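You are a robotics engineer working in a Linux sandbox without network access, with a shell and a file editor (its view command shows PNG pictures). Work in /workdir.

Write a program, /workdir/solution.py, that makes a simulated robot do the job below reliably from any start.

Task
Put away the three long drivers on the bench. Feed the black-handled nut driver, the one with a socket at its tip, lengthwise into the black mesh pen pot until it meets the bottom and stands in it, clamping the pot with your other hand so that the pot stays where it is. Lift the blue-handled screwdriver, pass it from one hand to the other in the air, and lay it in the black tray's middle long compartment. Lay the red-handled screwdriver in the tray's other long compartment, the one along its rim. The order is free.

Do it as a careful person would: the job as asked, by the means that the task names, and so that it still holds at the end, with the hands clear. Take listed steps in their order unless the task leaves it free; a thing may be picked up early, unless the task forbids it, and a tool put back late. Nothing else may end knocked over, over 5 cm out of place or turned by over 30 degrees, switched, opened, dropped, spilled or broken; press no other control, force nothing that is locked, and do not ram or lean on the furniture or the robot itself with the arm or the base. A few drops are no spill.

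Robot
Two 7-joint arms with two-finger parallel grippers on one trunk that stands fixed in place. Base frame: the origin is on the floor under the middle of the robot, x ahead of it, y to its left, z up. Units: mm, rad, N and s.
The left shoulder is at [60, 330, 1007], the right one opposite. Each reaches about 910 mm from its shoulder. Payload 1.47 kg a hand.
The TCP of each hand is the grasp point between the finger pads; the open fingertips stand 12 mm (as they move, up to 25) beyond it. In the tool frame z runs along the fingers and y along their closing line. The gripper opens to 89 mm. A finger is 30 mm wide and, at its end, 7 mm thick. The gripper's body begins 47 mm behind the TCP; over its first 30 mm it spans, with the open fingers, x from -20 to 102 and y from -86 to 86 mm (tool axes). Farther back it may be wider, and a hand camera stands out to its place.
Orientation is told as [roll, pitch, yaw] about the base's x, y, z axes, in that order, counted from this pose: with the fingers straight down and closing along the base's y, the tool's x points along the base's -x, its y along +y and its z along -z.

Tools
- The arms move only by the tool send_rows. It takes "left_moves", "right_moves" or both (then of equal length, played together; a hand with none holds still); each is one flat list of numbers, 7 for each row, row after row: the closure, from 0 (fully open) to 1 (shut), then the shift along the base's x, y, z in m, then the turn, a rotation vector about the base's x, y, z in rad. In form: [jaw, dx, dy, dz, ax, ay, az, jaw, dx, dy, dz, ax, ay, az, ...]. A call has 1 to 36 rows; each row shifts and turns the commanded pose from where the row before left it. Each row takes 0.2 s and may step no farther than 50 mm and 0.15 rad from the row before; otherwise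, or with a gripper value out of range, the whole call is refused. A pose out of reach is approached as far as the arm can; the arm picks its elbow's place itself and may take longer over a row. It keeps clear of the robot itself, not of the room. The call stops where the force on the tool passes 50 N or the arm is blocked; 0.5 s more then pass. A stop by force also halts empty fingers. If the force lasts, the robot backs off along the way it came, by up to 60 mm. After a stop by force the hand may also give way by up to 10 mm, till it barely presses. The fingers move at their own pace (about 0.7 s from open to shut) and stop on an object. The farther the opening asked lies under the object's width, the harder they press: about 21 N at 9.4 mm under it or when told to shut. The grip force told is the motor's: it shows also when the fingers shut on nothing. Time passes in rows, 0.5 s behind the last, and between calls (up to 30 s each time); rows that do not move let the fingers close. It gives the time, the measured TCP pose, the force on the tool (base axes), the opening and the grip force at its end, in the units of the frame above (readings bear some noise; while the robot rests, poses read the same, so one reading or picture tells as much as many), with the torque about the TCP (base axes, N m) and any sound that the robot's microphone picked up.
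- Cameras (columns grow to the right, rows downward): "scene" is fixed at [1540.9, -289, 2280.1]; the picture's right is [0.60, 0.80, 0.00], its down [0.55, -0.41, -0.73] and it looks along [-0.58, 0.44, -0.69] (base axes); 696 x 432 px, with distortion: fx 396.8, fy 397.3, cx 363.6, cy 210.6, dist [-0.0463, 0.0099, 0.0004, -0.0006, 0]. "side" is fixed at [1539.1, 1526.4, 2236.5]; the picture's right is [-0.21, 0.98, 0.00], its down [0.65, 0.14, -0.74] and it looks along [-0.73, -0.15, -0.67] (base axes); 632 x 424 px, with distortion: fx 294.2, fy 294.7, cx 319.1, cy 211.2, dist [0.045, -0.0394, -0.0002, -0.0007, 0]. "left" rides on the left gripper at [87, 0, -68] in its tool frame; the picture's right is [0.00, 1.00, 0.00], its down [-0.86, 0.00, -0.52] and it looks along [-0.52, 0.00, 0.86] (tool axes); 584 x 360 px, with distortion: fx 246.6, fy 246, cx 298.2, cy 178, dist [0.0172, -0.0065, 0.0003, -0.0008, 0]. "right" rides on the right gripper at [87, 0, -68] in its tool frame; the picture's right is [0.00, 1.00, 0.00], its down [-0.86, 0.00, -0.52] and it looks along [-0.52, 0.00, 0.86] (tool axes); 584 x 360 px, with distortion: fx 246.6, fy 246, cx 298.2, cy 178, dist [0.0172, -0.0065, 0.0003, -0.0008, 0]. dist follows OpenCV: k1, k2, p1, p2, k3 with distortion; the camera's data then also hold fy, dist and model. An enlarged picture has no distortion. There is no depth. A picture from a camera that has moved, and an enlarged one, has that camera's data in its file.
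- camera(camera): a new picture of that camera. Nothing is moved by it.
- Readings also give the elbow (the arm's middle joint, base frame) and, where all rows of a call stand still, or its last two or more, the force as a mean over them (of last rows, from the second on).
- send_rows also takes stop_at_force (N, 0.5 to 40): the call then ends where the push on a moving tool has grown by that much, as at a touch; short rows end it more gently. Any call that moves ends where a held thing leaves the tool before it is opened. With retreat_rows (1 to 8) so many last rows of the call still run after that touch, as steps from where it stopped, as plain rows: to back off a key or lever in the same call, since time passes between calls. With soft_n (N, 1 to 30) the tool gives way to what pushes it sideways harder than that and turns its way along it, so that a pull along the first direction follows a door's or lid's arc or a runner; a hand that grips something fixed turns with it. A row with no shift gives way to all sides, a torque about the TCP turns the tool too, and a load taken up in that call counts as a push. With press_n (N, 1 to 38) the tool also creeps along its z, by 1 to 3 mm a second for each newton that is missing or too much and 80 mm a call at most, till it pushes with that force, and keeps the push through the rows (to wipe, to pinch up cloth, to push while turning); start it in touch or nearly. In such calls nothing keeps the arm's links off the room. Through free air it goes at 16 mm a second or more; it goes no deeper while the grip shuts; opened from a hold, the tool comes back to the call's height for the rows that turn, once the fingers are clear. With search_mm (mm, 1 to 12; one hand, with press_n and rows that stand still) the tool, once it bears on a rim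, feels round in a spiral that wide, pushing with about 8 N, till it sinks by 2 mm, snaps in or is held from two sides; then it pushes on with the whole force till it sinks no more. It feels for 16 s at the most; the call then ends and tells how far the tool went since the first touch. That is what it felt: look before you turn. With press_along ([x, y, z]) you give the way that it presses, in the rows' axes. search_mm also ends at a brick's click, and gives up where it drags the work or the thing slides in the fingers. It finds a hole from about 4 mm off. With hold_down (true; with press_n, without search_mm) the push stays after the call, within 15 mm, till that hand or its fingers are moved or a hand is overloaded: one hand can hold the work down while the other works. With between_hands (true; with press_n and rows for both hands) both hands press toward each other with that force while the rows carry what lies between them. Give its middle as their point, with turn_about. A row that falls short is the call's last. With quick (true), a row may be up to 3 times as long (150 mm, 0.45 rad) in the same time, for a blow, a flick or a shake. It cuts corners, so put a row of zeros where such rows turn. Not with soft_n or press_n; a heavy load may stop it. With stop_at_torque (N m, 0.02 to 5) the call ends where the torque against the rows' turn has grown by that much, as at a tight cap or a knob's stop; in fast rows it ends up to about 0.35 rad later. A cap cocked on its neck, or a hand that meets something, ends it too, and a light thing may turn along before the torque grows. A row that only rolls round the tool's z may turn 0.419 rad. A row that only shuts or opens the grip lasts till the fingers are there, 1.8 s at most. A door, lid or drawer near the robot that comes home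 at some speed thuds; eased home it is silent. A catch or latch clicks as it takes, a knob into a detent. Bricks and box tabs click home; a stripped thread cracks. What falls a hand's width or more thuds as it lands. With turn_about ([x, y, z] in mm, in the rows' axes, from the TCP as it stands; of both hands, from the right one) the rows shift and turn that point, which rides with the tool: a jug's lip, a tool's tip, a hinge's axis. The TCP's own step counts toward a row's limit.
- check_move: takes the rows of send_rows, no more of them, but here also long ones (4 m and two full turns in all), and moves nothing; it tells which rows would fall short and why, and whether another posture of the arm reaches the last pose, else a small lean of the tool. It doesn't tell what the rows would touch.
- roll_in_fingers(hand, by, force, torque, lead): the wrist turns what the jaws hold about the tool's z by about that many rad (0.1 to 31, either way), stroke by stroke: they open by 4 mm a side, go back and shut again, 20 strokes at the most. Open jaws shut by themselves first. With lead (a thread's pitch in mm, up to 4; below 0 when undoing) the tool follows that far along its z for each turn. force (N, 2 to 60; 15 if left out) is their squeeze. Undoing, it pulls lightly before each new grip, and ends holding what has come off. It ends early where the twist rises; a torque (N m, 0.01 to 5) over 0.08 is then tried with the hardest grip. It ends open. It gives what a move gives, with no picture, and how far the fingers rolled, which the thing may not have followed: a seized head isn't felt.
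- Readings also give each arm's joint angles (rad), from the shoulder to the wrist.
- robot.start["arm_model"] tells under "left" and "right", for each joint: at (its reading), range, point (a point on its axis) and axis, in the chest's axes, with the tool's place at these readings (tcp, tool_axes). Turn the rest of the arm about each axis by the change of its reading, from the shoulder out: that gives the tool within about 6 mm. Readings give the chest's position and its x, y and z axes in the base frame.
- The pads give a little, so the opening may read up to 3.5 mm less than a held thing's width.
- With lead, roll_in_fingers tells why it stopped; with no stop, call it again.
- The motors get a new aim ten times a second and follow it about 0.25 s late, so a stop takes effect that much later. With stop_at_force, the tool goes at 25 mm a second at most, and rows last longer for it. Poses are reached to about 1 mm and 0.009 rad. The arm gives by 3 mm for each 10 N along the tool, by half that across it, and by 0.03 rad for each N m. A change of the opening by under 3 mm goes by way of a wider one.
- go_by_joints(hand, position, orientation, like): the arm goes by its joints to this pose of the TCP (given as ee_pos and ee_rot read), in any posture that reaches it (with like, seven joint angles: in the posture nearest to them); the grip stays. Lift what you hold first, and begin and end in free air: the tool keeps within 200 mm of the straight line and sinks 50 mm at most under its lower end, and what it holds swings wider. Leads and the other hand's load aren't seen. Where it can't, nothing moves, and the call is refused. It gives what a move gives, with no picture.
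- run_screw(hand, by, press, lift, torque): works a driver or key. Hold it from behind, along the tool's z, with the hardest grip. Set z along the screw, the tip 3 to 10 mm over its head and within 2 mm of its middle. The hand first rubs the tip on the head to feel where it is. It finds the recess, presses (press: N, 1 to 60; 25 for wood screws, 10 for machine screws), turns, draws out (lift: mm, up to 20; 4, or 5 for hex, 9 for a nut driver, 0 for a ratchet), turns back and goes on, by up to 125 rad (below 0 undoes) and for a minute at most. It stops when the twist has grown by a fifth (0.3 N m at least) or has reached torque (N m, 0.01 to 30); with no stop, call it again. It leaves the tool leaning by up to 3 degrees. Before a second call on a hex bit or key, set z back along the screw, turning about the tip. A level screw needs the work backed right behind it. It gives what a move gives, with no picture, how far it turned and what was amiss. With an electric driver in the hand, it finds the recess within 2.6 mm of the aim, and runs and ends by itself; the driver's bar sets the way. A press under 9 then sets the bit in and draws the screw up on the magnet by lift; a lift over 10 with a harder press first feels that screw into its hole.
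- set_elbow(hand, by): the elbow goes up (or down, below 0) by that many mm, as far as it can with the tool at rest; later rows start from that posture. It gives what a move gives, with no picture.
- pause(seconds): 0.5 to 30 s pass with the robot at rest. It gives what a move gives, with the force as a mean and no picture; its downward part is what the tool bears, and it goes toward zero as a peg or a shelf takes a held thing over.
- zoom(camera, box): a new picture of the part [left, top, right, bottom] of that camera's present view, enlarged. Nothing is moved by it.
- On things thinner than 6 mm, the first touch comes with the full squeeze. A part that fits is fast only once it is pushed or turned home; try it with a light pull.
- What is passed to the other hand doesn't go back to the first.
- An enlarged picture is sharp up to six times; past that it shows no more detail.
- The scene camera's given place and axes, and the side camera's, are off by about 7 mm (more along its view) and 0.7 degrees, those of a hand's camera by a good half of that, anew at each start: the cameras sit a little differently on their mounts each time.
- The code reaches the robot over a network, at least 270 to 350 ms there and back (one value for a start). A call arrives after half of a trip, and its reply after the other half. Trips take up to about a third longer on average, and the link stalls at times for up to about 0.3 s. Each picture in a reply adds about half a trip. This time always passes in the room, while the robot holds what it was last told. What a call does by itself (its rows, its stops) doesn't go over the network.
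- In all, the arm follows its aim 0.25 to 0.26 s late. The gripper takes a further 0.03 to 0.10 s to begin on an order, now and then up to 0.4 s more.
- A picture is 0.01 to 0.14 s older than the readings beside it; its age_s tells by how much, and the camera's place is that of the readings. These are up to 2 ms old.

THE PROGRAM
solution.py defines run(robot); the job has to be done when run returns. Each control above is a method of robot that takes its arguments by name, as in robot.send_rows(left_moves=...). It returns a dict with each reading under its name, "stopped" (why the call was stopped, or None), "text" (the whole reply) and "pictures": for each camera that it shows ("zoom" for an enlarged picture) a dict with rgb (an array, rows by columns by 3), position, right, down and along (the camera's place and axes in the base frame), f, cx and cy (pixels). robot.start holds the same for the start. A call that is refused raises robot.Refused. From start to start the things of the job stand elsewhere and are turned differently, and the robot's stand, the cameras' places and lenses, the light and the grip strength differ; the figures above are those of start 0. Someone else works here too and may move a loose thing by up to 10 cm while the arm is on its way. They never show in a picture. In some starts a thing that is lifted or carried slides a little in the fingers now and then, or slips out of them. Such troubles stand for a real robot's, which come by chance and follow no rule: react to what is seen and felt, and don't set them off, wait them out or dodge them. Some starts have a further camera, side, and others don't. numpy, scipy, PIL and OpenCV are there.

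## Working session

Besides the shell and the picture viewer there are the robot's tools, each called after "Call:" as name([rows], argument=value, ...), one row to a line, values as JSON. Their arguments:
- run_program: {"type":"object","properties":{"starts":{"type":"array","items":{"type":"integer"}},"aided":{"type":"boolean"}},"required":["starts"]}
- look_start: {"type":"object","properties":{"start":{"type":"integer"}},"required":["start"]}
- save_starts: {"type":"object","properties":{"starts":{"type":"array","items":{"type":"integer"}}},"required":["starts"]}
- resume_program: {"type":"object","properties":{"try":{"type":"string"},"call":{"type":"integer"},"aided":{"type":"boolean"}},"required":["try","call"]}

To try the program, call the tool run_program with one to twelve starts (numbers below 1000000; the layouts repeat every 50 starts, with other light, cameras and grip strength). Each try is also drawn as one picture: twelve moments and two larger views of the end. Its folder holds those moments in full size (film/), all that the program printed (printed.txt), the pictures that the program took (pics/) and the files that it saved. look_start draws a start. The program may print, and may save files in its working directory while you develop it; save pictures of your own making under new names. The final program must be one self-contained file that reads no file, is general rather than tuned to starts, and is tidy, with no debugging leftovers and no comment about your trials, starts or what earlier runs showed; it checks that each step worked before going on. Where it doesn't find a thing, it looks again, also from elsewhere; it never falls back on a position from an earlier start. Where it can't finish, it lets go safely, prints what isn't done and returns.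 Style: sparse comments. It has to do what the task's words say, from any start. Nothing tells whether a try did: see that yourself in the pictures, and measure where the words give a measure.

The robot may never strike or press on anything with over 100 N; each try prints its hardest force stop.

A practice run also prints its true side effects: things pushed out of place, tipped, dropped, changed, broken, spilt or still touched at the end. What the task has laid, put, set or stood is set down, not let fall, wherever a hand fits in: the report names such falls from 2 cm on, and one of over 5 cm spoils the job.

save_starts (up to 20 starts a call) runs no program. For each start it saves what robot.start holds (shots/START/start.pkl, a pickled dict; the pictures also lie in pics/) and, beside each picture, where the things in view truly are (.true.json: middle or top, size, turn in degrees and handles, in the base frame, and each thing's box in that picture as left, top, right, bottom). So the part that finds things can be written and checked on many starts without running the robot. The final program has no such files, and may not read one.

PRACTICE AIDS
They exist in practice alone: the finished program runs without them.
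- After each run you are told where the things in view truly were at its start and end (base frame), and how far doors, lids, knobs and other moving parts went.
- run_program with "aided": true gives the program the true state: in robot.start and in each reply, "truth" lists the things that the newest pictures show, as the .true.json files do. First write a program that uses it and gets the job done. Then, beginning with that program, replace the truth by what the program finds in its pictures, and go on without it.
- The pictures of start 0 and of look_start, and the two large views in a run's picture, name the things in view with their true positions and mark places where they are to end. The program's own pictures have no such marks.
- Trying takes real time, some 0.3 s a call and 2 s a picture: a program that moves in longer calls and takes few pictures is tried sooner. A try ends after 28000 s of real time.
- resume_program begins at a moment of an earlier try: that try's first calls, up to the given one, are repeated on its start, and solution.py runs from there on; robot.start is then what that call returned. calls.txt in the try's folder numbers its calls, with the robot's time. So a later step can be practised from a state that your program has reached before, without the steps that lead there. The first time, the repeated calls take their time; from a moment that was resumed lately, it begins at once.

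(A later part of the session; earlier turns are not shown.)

Call:
run_program(starts=[1096,1097,1098,1099,1100,1101,1102,1103,1104,1105,1145,1141])

```text
start 1096: the program ran to its end; ended at 264 s after 115 calls; force stops 0; side effects: none; picture: runs/039_start1096/film.png
truly, at the start (base frame, mm): pen pot middle [466.0, -38.0, 799.0], turned 71.0 degrees; nut driver middle [530.0, 270.0, 765.0], turned 90.0 degrees; instrument stand middle [24.0, 2220.0, 1025.0], turned 0.0 degrees; flat screwdriver middle [394.0, 306.0, 765.0], turned 179.0 degrees; tool tray top [450.0, -266.0, 754.0], turned 0.0 degrees; cross screwdriver middle [357.0, 171.0, 765.0], turned -114.0 degrees; tool tray top [450.0, -193.0, 754.0], turned 0.0 degrees; tool tray middle [450.0, -270.0, 767.0], turned 0.0 degrees; bolt middle [600.0, -190.0, 759.0], turned 96.0 degrees; bolt middle [615.0, -115.0, 759.0], turned 25.0 degrees; tall capacitor middle [608.0, -60.0, 765.0], turned -90.0 degrees; wide capacitor middle [630.0, -240.0, 763.0], turned -10.0 degrees
truly, at the end (base frame, mm): pen pot middle [464.0, -38.0, 799.0], turned 71.0 degrees; nut driver middle [464.0, 1.0, 868.0], turned -93.0 degrees; instrument stand middle [24.0, 2220.0, 1025.0], turned 0.0 degrees; flat screwdriver middle [452.0, -269.0, 761.0], turned -180.0 degrees; tool tray top [450.0, -265.0, 754.0], turned 0.0 degrees; cross screwdriver middle [447.0, -192.0, 769.0], turned -179.0 degrees; tool tray top [450.0, -192.0, 754.0], turned 0.0 degrees; aa battery middle [611.0, 434.0, 757.0], turned 40.0 degrees; tool tray middle [450.0, -269.0, 767.0], turned 0.0 degrees; sponge middle [660.0, -480.0, 766.0]; spare rectifier board middle [650.0, -378.0, 770.0], turned 12.0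 degrees; aa battery middle [671.0, 406.0, 757.0], turned -20.0 degrees; pliers middle [710.0, 497.0, 758.0], turned -8.0 degrees; black test prod middle [642.0, 350.0, 756.0], turned -5.0 degrees
truly, parts that move: green multimeter dial turns from -90 (shut) to 90 (open) degrees: -90 at the start, -90 to -90 on the way, -90 at the end

start 1097: the program ran to its end; ended at 566 s after 264 calls; force stops 0; side effects: screwdriver was dropped, not set down; cross screwdriver was let fall 7 cm into its place; picture: runs/039_start1097/film.png
truly, at the start (base frame, mm): pen pot middle [495.0, -37.0, 799.0], turned -24.0 degrees; nut driver middle [515.0, 237.0, 765.0], turned 88.0 degrees; instrument stand middle [24.0, 2220.0, 1025.0], turned 0.0 degrees; flat screwdriver middle [448.0, 474.0, 765.0], turned -11.0 degrees; tool tray top [450.0, -266.0, 754.0], turned 0.0 degrees; cross screwdriver middle [369.0, -23.0, 765.0], turned 114.0 degrees; tool tray top [450.0, -193.0, 754.0], turned 0.0 degrees; tool tray middle [450.0, -270.0, 767.0], turned 0.0 degrees; bolt middle [600.0, -190.0, 759.0], turned 96.0 degrees; wide capacitor middle [630.0, -240.0, 763.0], turned -10.0 degrees; spare rectifier board middle [650.0, -378.0, 770.0], turned 12.0 degrees; worn eraser middle [649.0, -300.0, 755.0], turned 40.0 degrees; bolt middle [615.0, -115.0, 759.0], turned 25.0 degrees; tall capacitor middle [608.0, -60.0, 765.0], turned -90.0 degrees; sponge middle [660.0, -480.0, 766.0]; block battery middle [610.0, 125.0, 774.0], turned 30.0 degrees
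truly, at the end (base frame, mm): pen pot middle [494.0, -35.0, 799.0], turned -24.0 degrees; nut driver middle [494.0, 4.0, 867.0], turned -100.0 degrees; instrument stand middle [24.0, 2220.0, 1025.0], turned 0.0 degrees; flat screwdriver middle [454.0, -271.0, 762.0], turned -179.0 degrees; tool tray top [454.0, -267.0, 754.0], turned 0.0 degrees; cross screwdriver middle [383.0, -135.0, 765.0], turned -169.0 degrees; tool tray top [455.0, -194.0, 754.0], turned 0.0 degrees; aa battery middle [611.0, 434.0, 757.0], turned 40.0 degrees; tool tray middle [454.0, -271.0, 767.0], turned 0.0 degrees; sponge middle [660.0, -480.0, 766.0]; spare rectifier board middle [650.0, -378.0, 770.0], turned 12.0 degrees; aa battery middle [671.0, 406.0, 757.0], turned -20.0 degrees; pliers middle [710.0, 497.0, 758.0], turned -8.0 degrees; black test prod middle [642.0, 350.0, 756.0], turned -5.0 degrees
truly, parts that move: green multimeter dial turns from -90 (shut) to 90 (open) degrees: -90 at the start, -90 to -90 on the way, -90 at the end
Setback: the red screwdriver has slipped out of the right hand.
Setback: the red screwdriver is not where it was.
Setback: the red screwdriver is not where it was.
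Setback: the red screwdriver is not where it was.
Setback: the fingers met something over the red screwdriver.
Setback: the fingers met something over the red screwdriver.
Setback: the fingers met something over the red screwdriver.
Setback: the fingers met something over the red screwdriver.
Setback: the fingers met something over the red screwdriver.
Setback: the fingers met something over the red screwdriver.
Setback: the fingers met something over the red screwdriver.
Setback: the fingers met something over the red screwdriver.
Setback: the fingers met something over the red screwdriver.
Not done: the red screwdriver has not been set down in its place.

start 1098: the program ran to its end; ended at 238 s after 112 calls; force stops 0; side effects: none; picture: runs/039_start1098/film.png
truly, at the start (base frame, mm): pen pot middle [585.0, -13.0, 799.0], turned -102.0 degrees; nut driver middle [635.0, 182.0, 765.0], turned 92.0 degrees; instrument stand middle [124.0, 2220.0, 1025.0], turned 0.0 degrees; flat screwdriver middle [640.0, 475.0, 765.0], turned 87.0 degrees; tool tray top [550.0, -266.0, 754.0], turned 0.0 degrees; cross screwdriver middle [474.0, 323.0, 765.0], turned -94.0 degrees; tool tray top [550.0, -193.0, 754.0], turned 0.0 degrees
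truly, at the end (base frame, mm): pen pot middle [584.0, -12.0, 799.0], turned -101.0 degrees; nut driver middle [577.0, 26.0, 867.0], turned -80.0 degrees; instrument stand middle [124.0, 2220.0, 1025.0], turned 0.0 degrees; flat screwdriver middle [548.0, -264.0, 761.0], turned 1.0 degrees; tool tray top [550.0, -266.0, 754.0], turned 0.0 degrees; cross screwdriver middle [552.0, -189.0, 769.0], turned 0.0 degrees; tool tray top [550.0, -193.0, 754.0], turned 0.0 degrees; tool tray middle [550.0, -270.0, 767.0], turned 0.0 degrees; aa battery middle [711.0, 434.0, 757.0], turned 40.0 degrees
truly, parts that move: green multimeter dial turns from -90 (shut) to 90 (open) degrees: -90 at the start, -90 to -90 on the way, -90 at the end

start 1099: the program ran to its end; ended at 600 s after 274 calls; force stops 0; side effects: none; picture: runs/039_start1099/film.png
truly, at the start (base frame, mm): pen pot middle [505.0, -71.0, 799.0], turned -32.0 degrees; nut driver middle [630.0, 170.0, 765.0], turned 90.0 degrees; instrument stand middle [124.0, 2120.0, 1025.0], turned 0.0 degrees; flat screwdriver middle [552.0, 137.0, 765.0], turned -91.0 degrees; tool tray top [550.0, -366.0, 754.0], turned 0.0 degrees; cross screwdriver middle [462.0, 113.0, 765.0], turned -85.0 degrees; tool tray top [550.0, -293.0, 754.0], turned 0.0 degrees
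truly, at the end (base frame, mm): pen pot middle [505.0, -71.0, 799.0], turned -32.0 degrees; nut driver middle [683.0, 169.0, 759.0], turned 103.0 degrees; instrument stand middle [124.0, 2120.0, 1025.0], turned 0.0 degrees; flat screwdriver middle [547.0, -372.0, 761.0], turned -4.0 degrees; tool tray top [552.0, -367.0, 754.0], turned 0.0 degrees; cross screwdriver middle [548.0, -294.0, 769.0], turned 177.0 degrees; tool tray top [551.0, -294.0, 754.0], turned 0.0 degrees; tool tray middle [552.0, -371.0, 767.0], turned 0.0 degrees
truly, parts that move: green multimeter dial turns from -90 (shut) to 90 (open) degrees: -90 at the start, -90 to -90 on the way, -90 at the end; top bench drawer slides from 0 (shut) to 360 (open) mm: 0 at the start, 0 to 0 on the way, 0 at the end
Setback: the red screwdriver has slipped out of the right hand.
Setback: the blue screwdriver has slipped out of the right hand.
Setback: the blue screwdriver did not come to rest on the tray's floor.
Setback: the nut driver has slipped out of the left hand.
Setback: the nut driver has slipped out of the left hand.
Setback: the nut driver has slipped out of the left hand.
Setback: the fingers met something over the nut driver.
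Setback: the fingers met something over the nut driver.
Setback: the fingers met something over the nut driver.
Setback: the fingers met something over the nut driver.
Setback: the fingers met something over the nut driver.
Setback: the fingers met something over the nut driver.
Setback: the fingers met something over the nut driver.
Setback: the fingers met something over the nut driver.
Setback: the fingers met something over the nut driver.
Setback: the fingers met something over the nut driver.
Setback: the fingers met something over the nut driver.
Not done: the nut driver has not been set down in its place.

start 1100: the program ran to its end; ended at 241 s after 110 calls; force stops 0; side effects: none; picture: runs/039_start1100/film.png
truly, at the start (base frame, mm): pen pot middle [610.0, -15.0, 799.0], turned 78.0 degrees; nut driver middle [633.0, 333.0, 765.0], turned -93.0 degrees; instrument stand middle [124.0, 2170.0, 1025.0], turned 0.0 degrees; flat screwdriver middle [550.0, 220.0, 765.0], turned 90.0 degrees; tool tray top [550.0, -316.0, 754.0], turned 0.0 degrees; cross screwdriver middle [470.0, 179.0, 765.0], turned -87.0 degrees; tool tray top [550.0, -243.0, 754.0], turned 0.0 degrees; tool tray middle [550.0, -320.0, 767.0], turned 0.0 degrees; block battery middle [710.0, 75.0, 774.0], turned 30.0 degrees; bolt middle [700.0, -240.0, 759.0], turned 96.0 degrees; red test prod middle [742.0, 129.0, 756.0], turned 9.0 degrees; bolt middle [715.0, -165.0, 759.0], turned 25.0 degrees; tall capacitor middle [708.0, -110.0, 765.0], turned -90.0 degrees
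truly, at the end (base frame, mm): pen pot middle [610.0, -15.0, 799.0], turned 78.0 degrees; nut driver middle [602.0, 24.0, 868.0], turned -82.0 degrees; instrument stand middle [124.0, 2170.0, 1025.0], turned 0.0 degrees; flat screwdriver middle [549.0, -315.0, 761.0], turned 0.0 degrees; tool tray top [550.0, -316.0, 754.0], turned 0.0 degrees; cross screwdriver middle [550.0, -241.0, 769.0], turned -180.0 degrees; tool tray top [550.0, -243.0, 754.0], turned 0.0 degrees; tool tray middle [550.0, -319.0, 767.0], turned 0.0 degrees
truly, parts that move: green multimeter dial turns from -90 (shut) to 90 (open) degrees: -90 at the start, -90 to -90 on the way, -90 at the end

start 1101: the program ran to its end; ended at 240 s after 111 calls; force stops 0; side effects: none; picture: runs/039_start1101/film.png
truly, at the start (base frame, mm): pen pot middle [443.0, -91.0, 799.0], turned -69.0 degrees; nut driver middle [530.0, 220.0, 765.0], turned 90.0 degrees; instrument stand middle [24.0, 2170.0, 1025.0], turned 0.0 degrees; flat screwdriver middle [391.0, 326.0, 765.0], turned -38.0 degrees; tool tray top [450.0, -316.0, 754.0], turned 0.0 degrees; cross screwdriver middle [336.0, -55.0, 765.0], turned 93.0 degrees; tool tray top [450.0, -243.0, 754.0], turned 0.0 degrees; block battery middle [610.0, 75.0, 774.0], turned 30.0 degrees; tool tray middle [450.0, -320.0, 767.0], turned 0.0 degrees; bolt middle [600.0, -240.0, 759.0], turned 96.0 degrees; 10 ohm cement resistor middle [620.0, -40.0, 755.0], turned 65.0 degrees; red test prod middle [642.0, 129.0, 756.0], turned 9.0 degrees; wide capacitor middle [630.0, -290.0, 763.0], turned -10.0 degrees; bolt middle [615.0, -165.0, 759.0], turned 25.0 degrees; tall capacitor middle [608.0, -110.0, 765.0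], turned -90.0 degrees; insulating tape middle [675.0, 25.0, 759.0], turned 0.0 degrees
truly, at the end (base frame, mm): pen pot middle [443.0, -91.0, 799.0], turned -69.0 degrees; nut driver middle [448.0, -54.0, 850.0], turned -102.0 degrees; instrument stand middle [24.0, 2170.0, 1025.0], turned 0.0 degrees; flat screwdriver middle [452.0, -318.0, 761.0], turned -180.0 degrees; tool tray top [450.0, -316.0, 754.0], turned 0.0 degrees; cross screwdriver middle [450.0, -242.0, 769.0], turned -179.0 degrees; tool tray top [450.0, -243.0, 754.0], turned 0.0 degrees; tool tray middle [450.0, -320.0, 767.0], turned 0.0 degrees; aa battery middle [611.0, 384.0, 757.0], turned 40.0 degrees; sponge middle [660.0, -530.0, 766.0]; spare rectifier board middle [650.0, -428.0, 770.0], turned 12.0 degrees; worn eraser middle [649.0, -350.0, 755.0], turned 40.0 degrees; pliers middle [710.0, 447.0, 758.0], turned -8.0 degrees; aa battery middle [671.0, 356.0, 757.0], turned -20.0 degrees; wide capacitor middle [630.0, -290.0, 763.0], turned -10.0 degrees
truly, parts that move: green multimeter dial turns from -90 (shut) to 90 (open) degrees: -90 at the start, -90 to -90 on the way, -90 at the end

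start 1102: the program ran to its end; ended at 268 s after 119 calls; force stops 0; side effects: none; picture: runs/039_start1102/film.png
truly, at the start (base frame, mm): pen pot middle [555.0, -4.0, 799.0], turned 170.0 degrees; nut driver middle [563.0, 199.0, 765.0], turned -91.0 degrees; instrument stand middle [124.0, 2170.0, 1025.0], turned 0.0 degrees; flat screwdriver middle [547.0, 448.0, 765.0], turned 109.0 degrees; tool tray top [550.0, -316.0, 754.0], turned 0.0 degrees; cross screwdriver middle [480.0, 100.0, 765.0], turned 90.0 degrees; tool tray top [550.0, -243.0, 754.0], turned 0.0 degrees; tool tray middle [550.0, -320.0, 767.0], turned 0.0 degrees; bolt middle [700.0, -240.0, 759.0], turned 96.0 degrees; wide capacitor middle [730.0, -290.0, 763.0], turned -10.0 degrees; bolt middle [715.0, -165.0, 759.0], turned 25.0 degrees
truly, at the end (base frame, mm): pen pot middle [555.0, -4.0, 799.0], turned 170.0 degrees; nut driver middle [548.0, 34.0, 868.0], turned -80.0 degrees; instrument stand middle [124.0, 2170.0, 1025.0], turned 0.0 degrees; flat screwdriver middle [551.0, -315.0, 761.0], turned 0.0 degrees; tool tray top [551.0, -316.0, 754.0], turned 0.0 degrees; cross screwdriver middle [550.0, -242.0, 769.0], turned -180.0 degrees; tool tray top [551.0, -243.0, 754.0], turned 0.0 degrees; tool tray middle [551.0, -320.0, 767.0], turned 0.0 degrees
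truly, parts that move: green multimeter dial turns from -90 (shut) to 90 (open) degrees: -90 at the start, -90 to -90 on the way, -90 at the end

start 1103: the program ran to its end; ended at 233 s after 111 calls; force stops 0; side effects: none; picture: runs/039_start1103/film.png
truly, at the start (base frame, mm): pen pot middle [528.0, -32.0, 799.0], turned 29.0 degrees; nut driver middle [580.0, 220.0, 765.0], turned 90.0 degrees; instrument stand middle [74.0, 2170.0, 1025.0], turned 0.0 degrees; flat screwdriver middle [401.0, 423.0, 765.0], turned -81.0 degrees; tool tray top [500.0, -316.0, 754.0], turned 0.0 degrees; cross screwdriver middle [400.0, -69.0, 765.0], turned -106.0 degrees; tool tray top [500.0, -243.0, 754.0], turned 0.0 degrees; tool tray middle [500.0, -320.0, 767.0], turned 0.0 degrees; bolt middle [650.0, -240.0, 759.0], turned 96.0 degrees; bolt middle [665.0, -165.0, 759.0], turned 25.0 degrees; wide capacitor middle [680.0, -290.0, 763.0], turned -10.0 degrees; tall capacitor middle [658.0, -110.0, 765.0], turned -90.0 degrees
truly, at the end (base frame, mm): pen pot middle [530.0, -31.0, 799.0], turned 29.0 degrees; nut driver middle [508.0, 1.0, 867.0], turned -34.0 degrees; instrument stand middle [74.0, 2170.0, 1025.0], turned 0.0 degrees; flat screwdriver middle [501.0, -315.0, 761.0], turned 179.0 degrees; tool tray top [500.0, -315.0, 754.0], turned 0.0 degrees; cross screwdriver middle [500.0, -241.0, 769.0], turned -180.0 degrees; tool tray top [500.0, -242.0, 754.0], turned 0.0 degrees; tool tray middle [500.0, -318.0, 767.0], turned 0.0 degrees; aa battery middle [661.0, 384.0, 757.0], turned 40.0 degrees; spare rectifier board middle [700.0, -428.0, 770.0], turned 12.0 degrees; sponge middle [710.0, -530.0, 766.0]
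truly, parts that move: green multimeter dial turns from -90 (shut) to 90 (open) degrees: -90 at the start, -90 to -90 on the way, -90 at the end

start 1104: the program ran to its end; ended at 232 s after 109 calls; force stops 0; side effects: none; picture: runs/039_start1104/film.png
truly, at the start (base frame, mm): pen pot middle [521.0, -28.0, 799.0], turned 71.0 degrees; nut driver middle [580.0, 220.0, 765.0], turned 90.0 degrees; instrument stand middle [74.0, 2170.0, 1025.0], turned 0.0 degrees; flat screwdriver middle [445.0, 360.0, 765.0], turned -155.0 degrees; tool tray top [500.0, -316.0, 754.0], turned 0.0 degrees; cross screwdriver middle [398.0, 99.0, 765.0], turned 81.0 degrees; tool tray top [500.0, -243.0, 754.0], turned 0.0 degrees; tool tray middle [500.0, -320.0, 767.0], turned 0.0 degrees; block battery middle [660.0, 75.0, 774.0], turned 30.0 degrees
truly, at the end (base frame, mm): pen pot middle [522.0, -28.0, 799.0], turned 71.0 degrees; nut driver middle [515.0, 11.0, 868.0], turned -88.0 degrees; instrument stand middle [74.0, 2170.0, 1025.0], turned 0.0 degrees; flat screwdriver middle [499.0, -317.0, 761.0], turned 0.0 degrees; tool tray top [501.0, -316.0, 754.0], turned 0.0 degrees; cross screwdriver middle [500.0, -244.0, 769.0], turned -179.0 degrees; tool tray top [501.0, -243.0, 754.0], turned 0.0 degrees; tool tray middle [501.0, -320.0, 767.0], turned 0.0 degrees; aa battery middle [661.0, 384.0, 757.0], turned 40.0 degrees; spare rectifier board middle [700.0, -428.0, 770.0], turned 12.0 degrees; sponge middle [710.0, -530.0, 766.0]
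truly, parts that move: green multimeter dial turns from -90 (shut) to 90 (open) degrees: -90 at the start, -90 to -90 on the way, -90 at the end

start 1105: the program ran to its end; ended at 233 s after 110 calls; force stops 0; side effects: none; picture: runs/039_start1105/film.png
truly, at the start (base frame, mm): pen pot middle [559.0, -18.0, 799.0], turned 6.0 degrees; nut driver middle [580.0, 220.0, 765.0], turned 90.0 degrees; instrument stand middle [74.0, 2170.0, 1025.0], turned 0.0 degrees; flat screwdriver middle [500.0, 220.0, 765.0], turned 90.0 degrees; tool tray top [500.0, -316.0, 754.0], turned 0.0 degrees; cross screwdriver middle [402.0, 18.0, 765.0], turned -75.0 degrees; tool tray top [500.0, -243.0, 754.0], turned 0.0 degrees; tool tray middle [500.0, -320.0, 767.0], turned 0.0 degrees
truly, at the end (base frame, mm): pen pot middle [559.0, -18.0, 799.0], turned 6.0 degrees; nut driver middle [551.0, 20.0, 868.0], turned -74.0 degrees; instrument stand middle [74.0, 2170.0, 1025.0], turned 0.0 degrees; flat screwdriver middle [501.0, -315.0, 761.0], turned 0.0 degrees; tool tray top [500.0, -316.0, 754.0], turned 0.0 degrees; cross screwdriver middle [499.0, -242.0, 769.0], turned -179.0 degrees; tool tray top [500.0, -243.0, 754.0], turned 0.0 degrees; tool tray middle [500.0, -320.0, 767.0], turned 0.0 degrees; aa battery middle [661.0, 384.0, 757.0], turned 40.0 degrees; spare rectifier board middle [700.0, -428.0, 770.0], turned 12.0 degrees; sponge middle [710.0, -530.0, 766.0]
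truly, parts that move: green multimeter dial turns from -90 (shut) to 90 (open) degrees: -90 at the start, -90 to -90 on the way, -90 at the end; top bench drawer slides from 0 (shut) to 360 (open) mm: 0 at the start, 0 to 0 on the way, 0 at the end

start 1145: the program ran to its end; ended at 241 s after 111 calls; force stops 0; side effects: none; picture: runs/039_start1145/film.png
truly, at the start (base frame, mm): pen pot middle [563.0, -188.0, 799.0], turned 88.0 degrees; nut driver middle [585.0, 119.0, 765.0], turned 94.0 degrees; instrument stand middle [74.0, 2120.0, 1025.0], turned 0.0 degrees; flat screwdriver middle [479.0, 115.0, 765.0], turned 83.0 degrees; tool tray top [500.0, -366.0, 754.0], turned 0.0 degrees; cross screwdriver middle [469.0, -127.0, 765.0], turned -78.0 degrees; tool tray top [500.0, -293.0, 754.0], turned 0.0 degrees; tool tray middle [500.0, -370.0, 767.0], turned 0.0 degrees; bolt middle [650.0, -290.0, 759.0], turned 96.0 degrees; wide capacitor middle [680.0, -340.0, 763.0], turned -10.0 degrees; bolt middle [665.0, -215.0, 759.0], turned 25.0 degrees; worn eraser middle [699.0, -400.0, 755.0], turned 40.0 degrees; spare rectifier board middle [700.0, -478.0, 770.0], turned 12.0 degrees; tall capacitor middle [658.0, -160.0, 765.0], turned -90.0 degrees
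truly, at the end (base frame, mm): pen pot middle [563.0, -188.0, 799.0], turned 88.0 degrees; nut driver middle [555.0, -150.0, 868.0], turned -81.0 degrees; instrument stand middle [74.0, 2120.0, 1025.0], turned 0.0 degrees; flat screwdriver middle [500.0, -363.0, 761.0], turned 1.0 degrees; tool tray top [500.0, -366.0, 754.0], turned 0.0 degrees; cross screwdriver middle [500.0, -292.0, 769.0], turned -179.0 degrees; tool tray top [500.0, -293.0, 754.0], turned 0.0 degrees; tool tray middle [500.0, -369.0, 767.0], turned 0.0 degrees; spare rectifier board middle [700.0, -478.0, 770.0], turned 12.0 degrees; sponge middle [710.0, -580.0, 766.0]; aa battery middle [661.0, 334.0, 757.0], turned 40.0 degrees; worn eraser middle [699.0, -400.0, 755.0], turned 40.0 degrees
truly, parts that move: green multimeter dial turns from -90 (shut) to 90 (open) degrees: -90 at the start, -90 to -90 on the way, -90 at the end

start 1141: the program ran to its end; ended at 240 s after 111 calls; force stops 0; side effects: none; picture: runs/039_start1141/film.png
truly, at the start (base frame, mm): pen pot middle [507.0, -131.0, 799.0], turned -148.0 degrees; nut driver middle [457.0, 173.0, 765.0], turned -98.0 degrees; instrument stand middle [24.0, 2170.0, 1025.0], turned 0.0 degrees; flat screwdriver middle [395.0, 402.0, 765.0], turned 33.0 degrees; tool tray top [450.0, -316.0, 754.0], turned 0.0 degrees; cross screwdriver middle [380.0, 100.0, 765.0], turned 90.0 degrees; tool tray top [450.0, -243.0, 754.0], turned 0.0 degrees; tool tray middle [450.0, -320.0, 767.0], turned 0.0 degrees; block battery middle [610.0, 75.0, 774.0], turned 30.0 degrees
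truly, at the end (base frame, mm): pen pot middle [506.0, -131.0, 799.0], turned -148.0 degrees; nut driver middle [506.0, -92.0, 868.0], turned -90.0 degrees; instrument stand middle [24.0, 2170.0, 1025.0], turned 0.0 degrees; flat screwdriver middle [450.0, -314.0, 761.0], turned -180.0 degrees; tool tray top [450.0, -315.0, 754.0], turned 0.0 degrees; cross screwdriver middle [449.0, -240.0, 769.0], turned -180.0 degrees; tool tray top [450.0, -242.0, 754.0], turned 0.0 degrees; tool tray middle [450.0, -319.0, 767.0], turned 0.0 degrees; aa battery middle [611.0, 384.0, 757.0], turned 40.0 degrees; sponge middle [660.0, -530.0, 766.0]; spare rectifier board middle [650.0, -428.0, 770.0], turned 12.0 degrees; worn eraser middle [649.0, -350.0, 755.0], turned 40.0 degrees; pliers middle [710.0, 447.0, 758.0], turned -8.0 degrees; aa battery middle [671.0, 356.0, 757.0], turned -20.0 degrees; wide capacitor middle [630.0, -290.0, 763.0], turned -10.0 degrees
truly, parts that move: green multimeter dial turns from -90 (shut) to 90 (open) degrees: -90 at the start, -90 to -90 on the way, -90 at the end
```

```bash
cd /workdir && ls runs/039_start1097/pics | grep png | tr '\n' ' '; echo; ls runs/039_start1099/pics | grep png | tr '\n' ' '; echo; ls runs/039_start1101/pics | grep png | tr '\n' ' '; echo; sed -n 1,75p runs/039_start1097/calls.txt | awk '{printf "%s:%s:%s ", $1,$2,substr($4,1,4)}'
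```

```text
000_left.png 000_right.png 000_scene.png 000_side.png 002_left.png 005_right.png 011_right.png 013_right.png 024_right.png 027_right.png 040_right.png 044_right.png 048_right.png 061_right.png 065_right.png 077_right.png 081_right.png 085_right.png 087_right.png 093_right.png 097_right.png 102_left.png 105_left.png 110_right.png 112_right.png 118_right.png 122_right.png 126_left.png 130_left.png 134_right.png 137_right.png 144_left.png 148_right.png 153_left.png 156_left.png 158_left.png 165_left.png 171_left.png 172_right.png 174_left.png 175_right.png 182_right.png 185_right.png 187_right.png 196_right.png 201_left.png 203_left.png 208_left.png 212_right.png 214_right.png 219_left.png 221_left.png 233_right.png 237_right.png 239_right.png 245_right.png 248_right.png 251_right.png 257_right.png 260_right.png 262_right.png 268_right.png 271_right.png 273_right.png 280_right.png 283_right.png 285_right.png 290_right.png 294_right.png 296_right.png 301_right.png 304_right.png 307_right.png 
000_left.png 000_right.png 000_scene.png 000_side.png 002_left.png 005_right.png 011_right.png 013_right.png 025_left.png 031_right.png 034_right.png 042_right.png 045_right.png 047_right.png 058_right.png 063_left.png 065_left.png 072_left.png 079_left.png 080_right.png 083_left.png 084_right.png 091_right.png 095_right.png 101_right.png 105_right.png 107_right.png 116_right.png 119_right.png 121_right.png 124_right.png 132_left.png 137_left.png 140_right.png 143_right.png 152_right.png 156_left.png 158_left.png 167_left.png 170_left.png 172_left.png 180_left.png 184_left.png 186_left.png 194_left.png 197_left.png 199_left.png 205_left.png 208_left.png 210_left.png 216_left.png 219_left.png 221_left.png 227_left.png 230_left.png 232_left.png 238_left.png 241_left.png 243_left.png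 249_left.png 253_right.png 255_right.png 260_left.png 262_left.png 267_left.png 270_left.png 273_left.png 278_left.png 281_left.png 283_left.png 289_left.png 292_left.png 294_left.png 299_left.png 303_left.png 305_left.png 310_left.png 314_left.png 316_left.png 
000_left.png 000_right.png 000_scene.png 000_side.png 002_left.png 005_right.png 011_right.png 013_right.png 021_right.png 023_right.png 026_right.png 037_right.png 042_left.png 044_left.png 053_left.png 060_left.png 061_right.png 063_left.png 064_right.png 072_right.png 076_right.png 078_right.png 089_right.png 094_left.png 096_left.png 102_left.png 106_right.png 108_right.png 114_left.png 116_left.png 130_right.png 133_right.png 135_right.png 139_right.png 
1:4.1:go_b 2:4.5:came 3:8.8:go_b 4:9.2:came 5:16.2:go_b 6:19.4:go_b 7:21.4:send 8:21.8:came 9:24.5:send 10:24.8:came 11:28.7:send 12:30.8:send 13:32.8:send 14:37.8:send 15:40.2:send 16:42.5:send 17:44.3:go_b 18:44.6:came 19:46.6:send 20:48.3:go_b 21:48.7:came 22:52.0:go_b 23:54.2:send 24:57.1:send 25:60.1:send 26:63.9:send 27:67.2:send 28:69.4:send 29:72.2:go_b 30:72.5:came 31:74.6:send 32:76.2:go_b 33:76.5:came 34:79.9:send 35:81.7:go_b 36:82.0:came 37:86.6:go_b 38:88.8:send 39:91.7:send 40:94.7:send 41:98.5:send 42:101.8:send 43:104.0:send 44:106.7:go_b 45:107.1:came 46:109.1:send 47:111.4:go_b 48:111.8:came 49:115.8:go_b 50:118.0:send 51:120.9:send 52:124.3:send 53:128.1:send 54:131.5:send 55:133.8:send 56:136.4:go_b 57:136.8:came 58:138.8:send 59:141.1:go_b 60:141.4:came 61:147.1:go_b 62:149.3:send 63:149.6:came 64:152.3:send 65:152.6:came 66:155.4:send 67:158.2:send 68:160.2:send 69:163.1:go_b 70:163.4:came 71:165.5:send 72:170.6:go_b 73:170.9:came 74:174.1:go_b 75:176.5:send 
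```

View /workdir/runs/039_start1097/film.png

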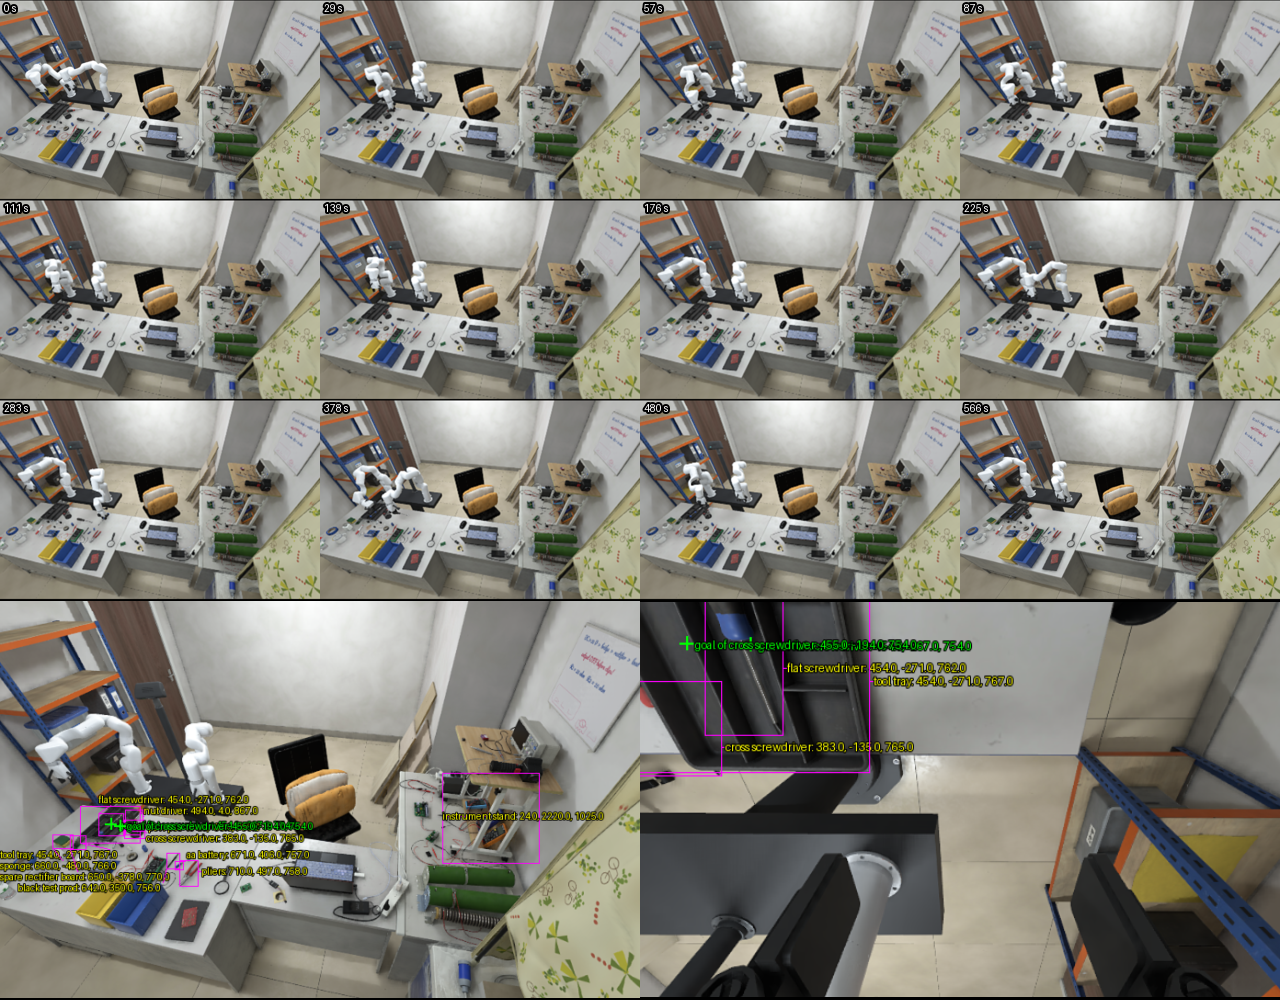

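```bash
cd /workdir && cat > t_m.py <<'E'
import cv2,numpy as np,sys,glob
r=glob.glob(f'runs/{sys.argv[1]}*')[0]+'/pics/'
ims=[]
for n in sys.argv[2:]:
    im=cv2.imread(glob.glob(r+n+'_*.png')[0]); im=cv2.resize(im,(467,288),interpolation=cv2.INTER_AREA); cv2.putText(im,n,(4,16),0,0.55,(0,0,255),2); ims.append(im)
while len(ims)%3: ims.append(ims[0]*0)
cv2.imwrite('v/m.png',np.vstack([np.hstack(ims[i:i+3]) for i in range(0,len(ims),3)]))
E
python t_m.py 039_start1097 024 027 040 044 061 077 081 085 087 093 110 112
```

```text
(no output)
```

View /workdir/v/m.png

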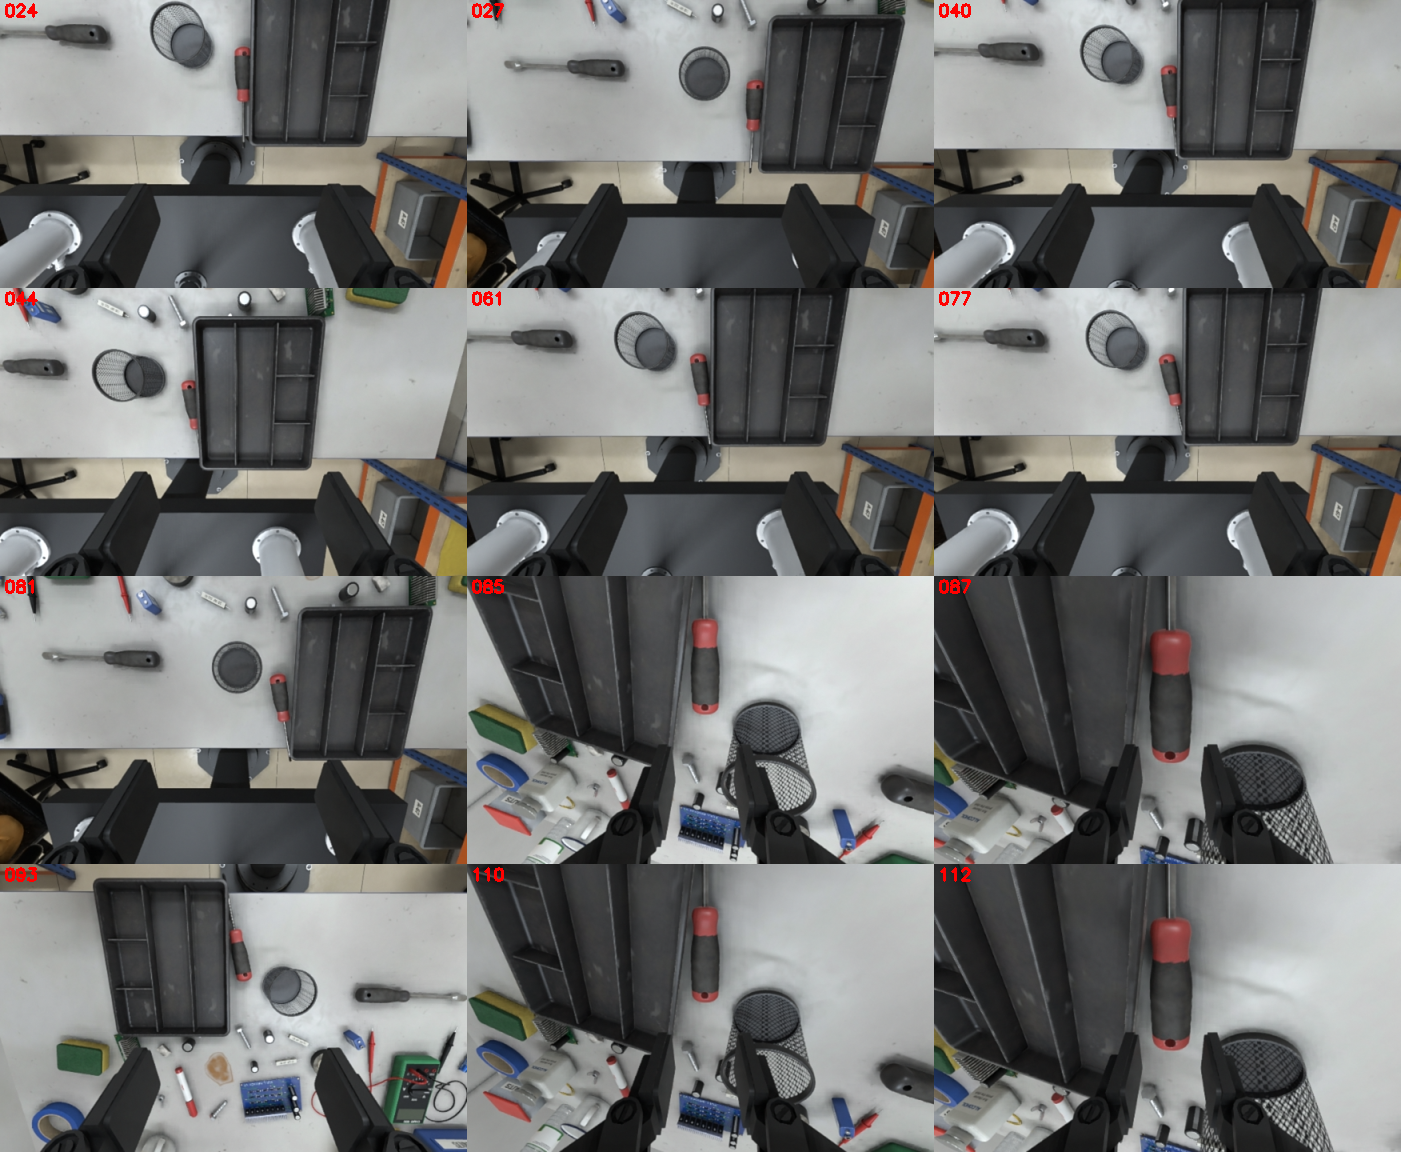

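```bash
cd /workdir && python t_m.py 039_start1099 152 156 158 167 170 172 180 184 186 194 197 199
```

```text
(no output)
```

View /workdir/v/m.png

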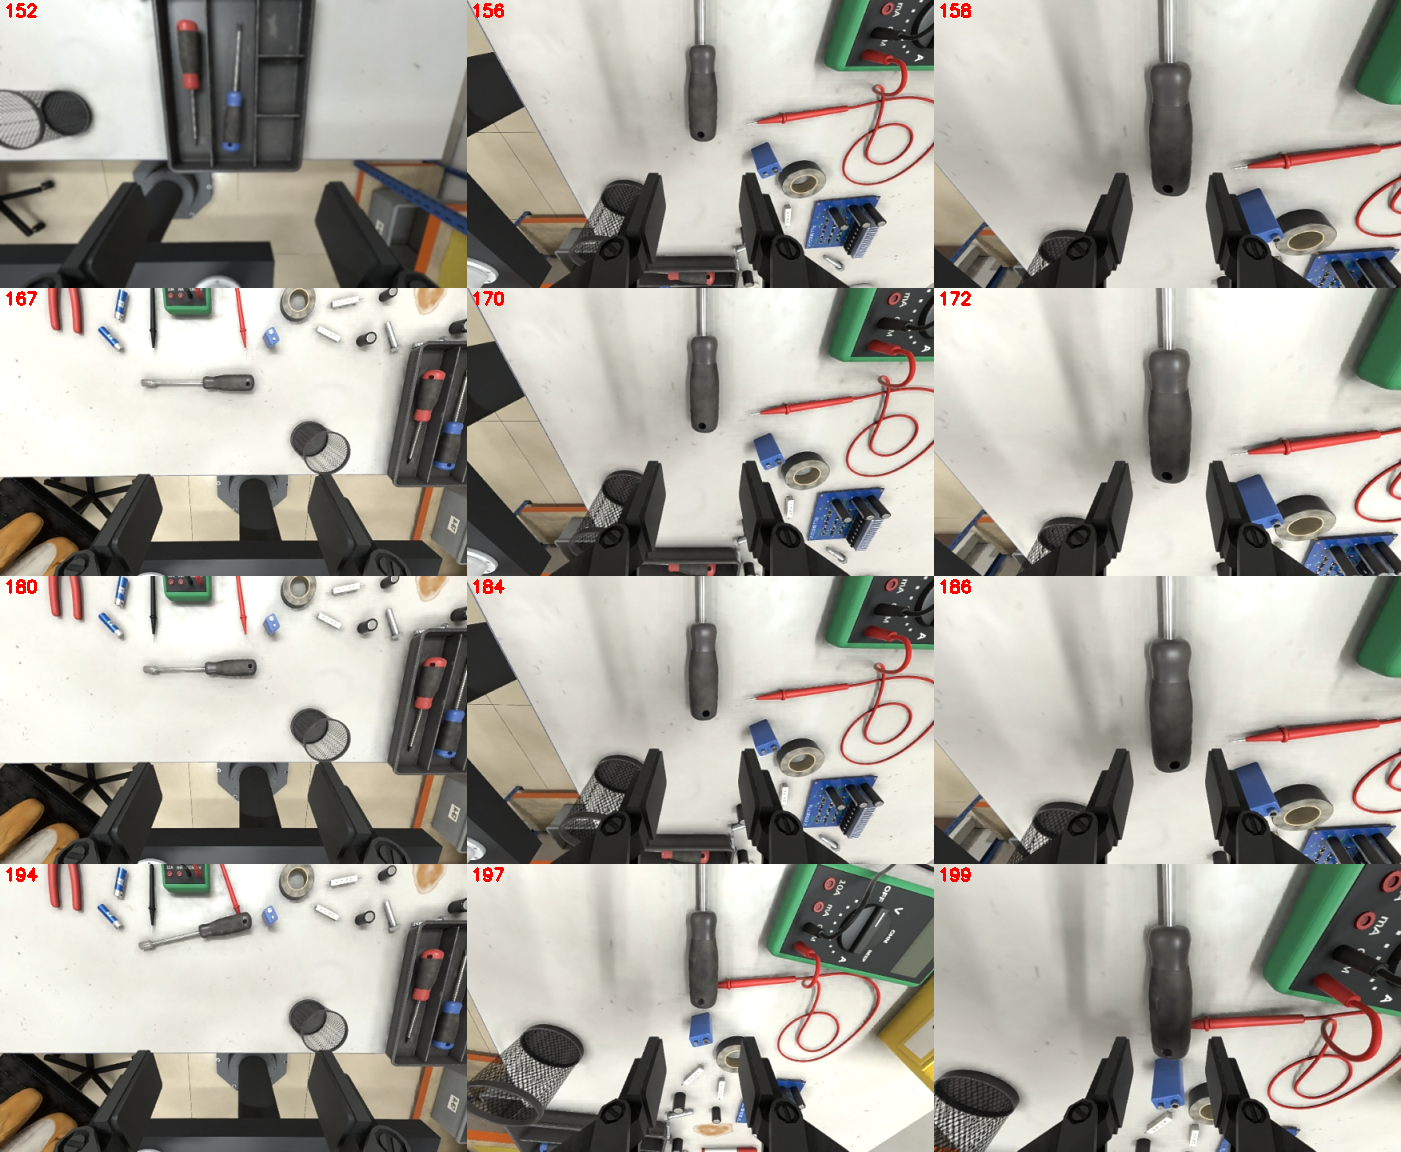

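```bash
cd /workdir && python t_m.py 039_start1101 108 114 116 130 135 139; sed -n 88,112p runs/039_start1101/calls.txt | awk '{printf "%s:%s:%s ", $1,$2,substr($4,1,4)}'
```

```text
88:186.7:go_b 89:187.0:came 90:190.7:send 91:191.0:came 92:192.8:send 93:199.5:send 94:203.3:send 95:205.4:send 96:208.8:send 97:210.6:send 98:213.4:send 99:216.3:go_b 100:218.0:send 101:221.9:go_b 102:222.2:came 103:224.4:send 104:226.1:go_b 105:226.5:came 106:228.3:send 107:228.7:came 108:230.6:send 109:234.6:go_b 110:234.9:came 111:239.6:go_b 
```

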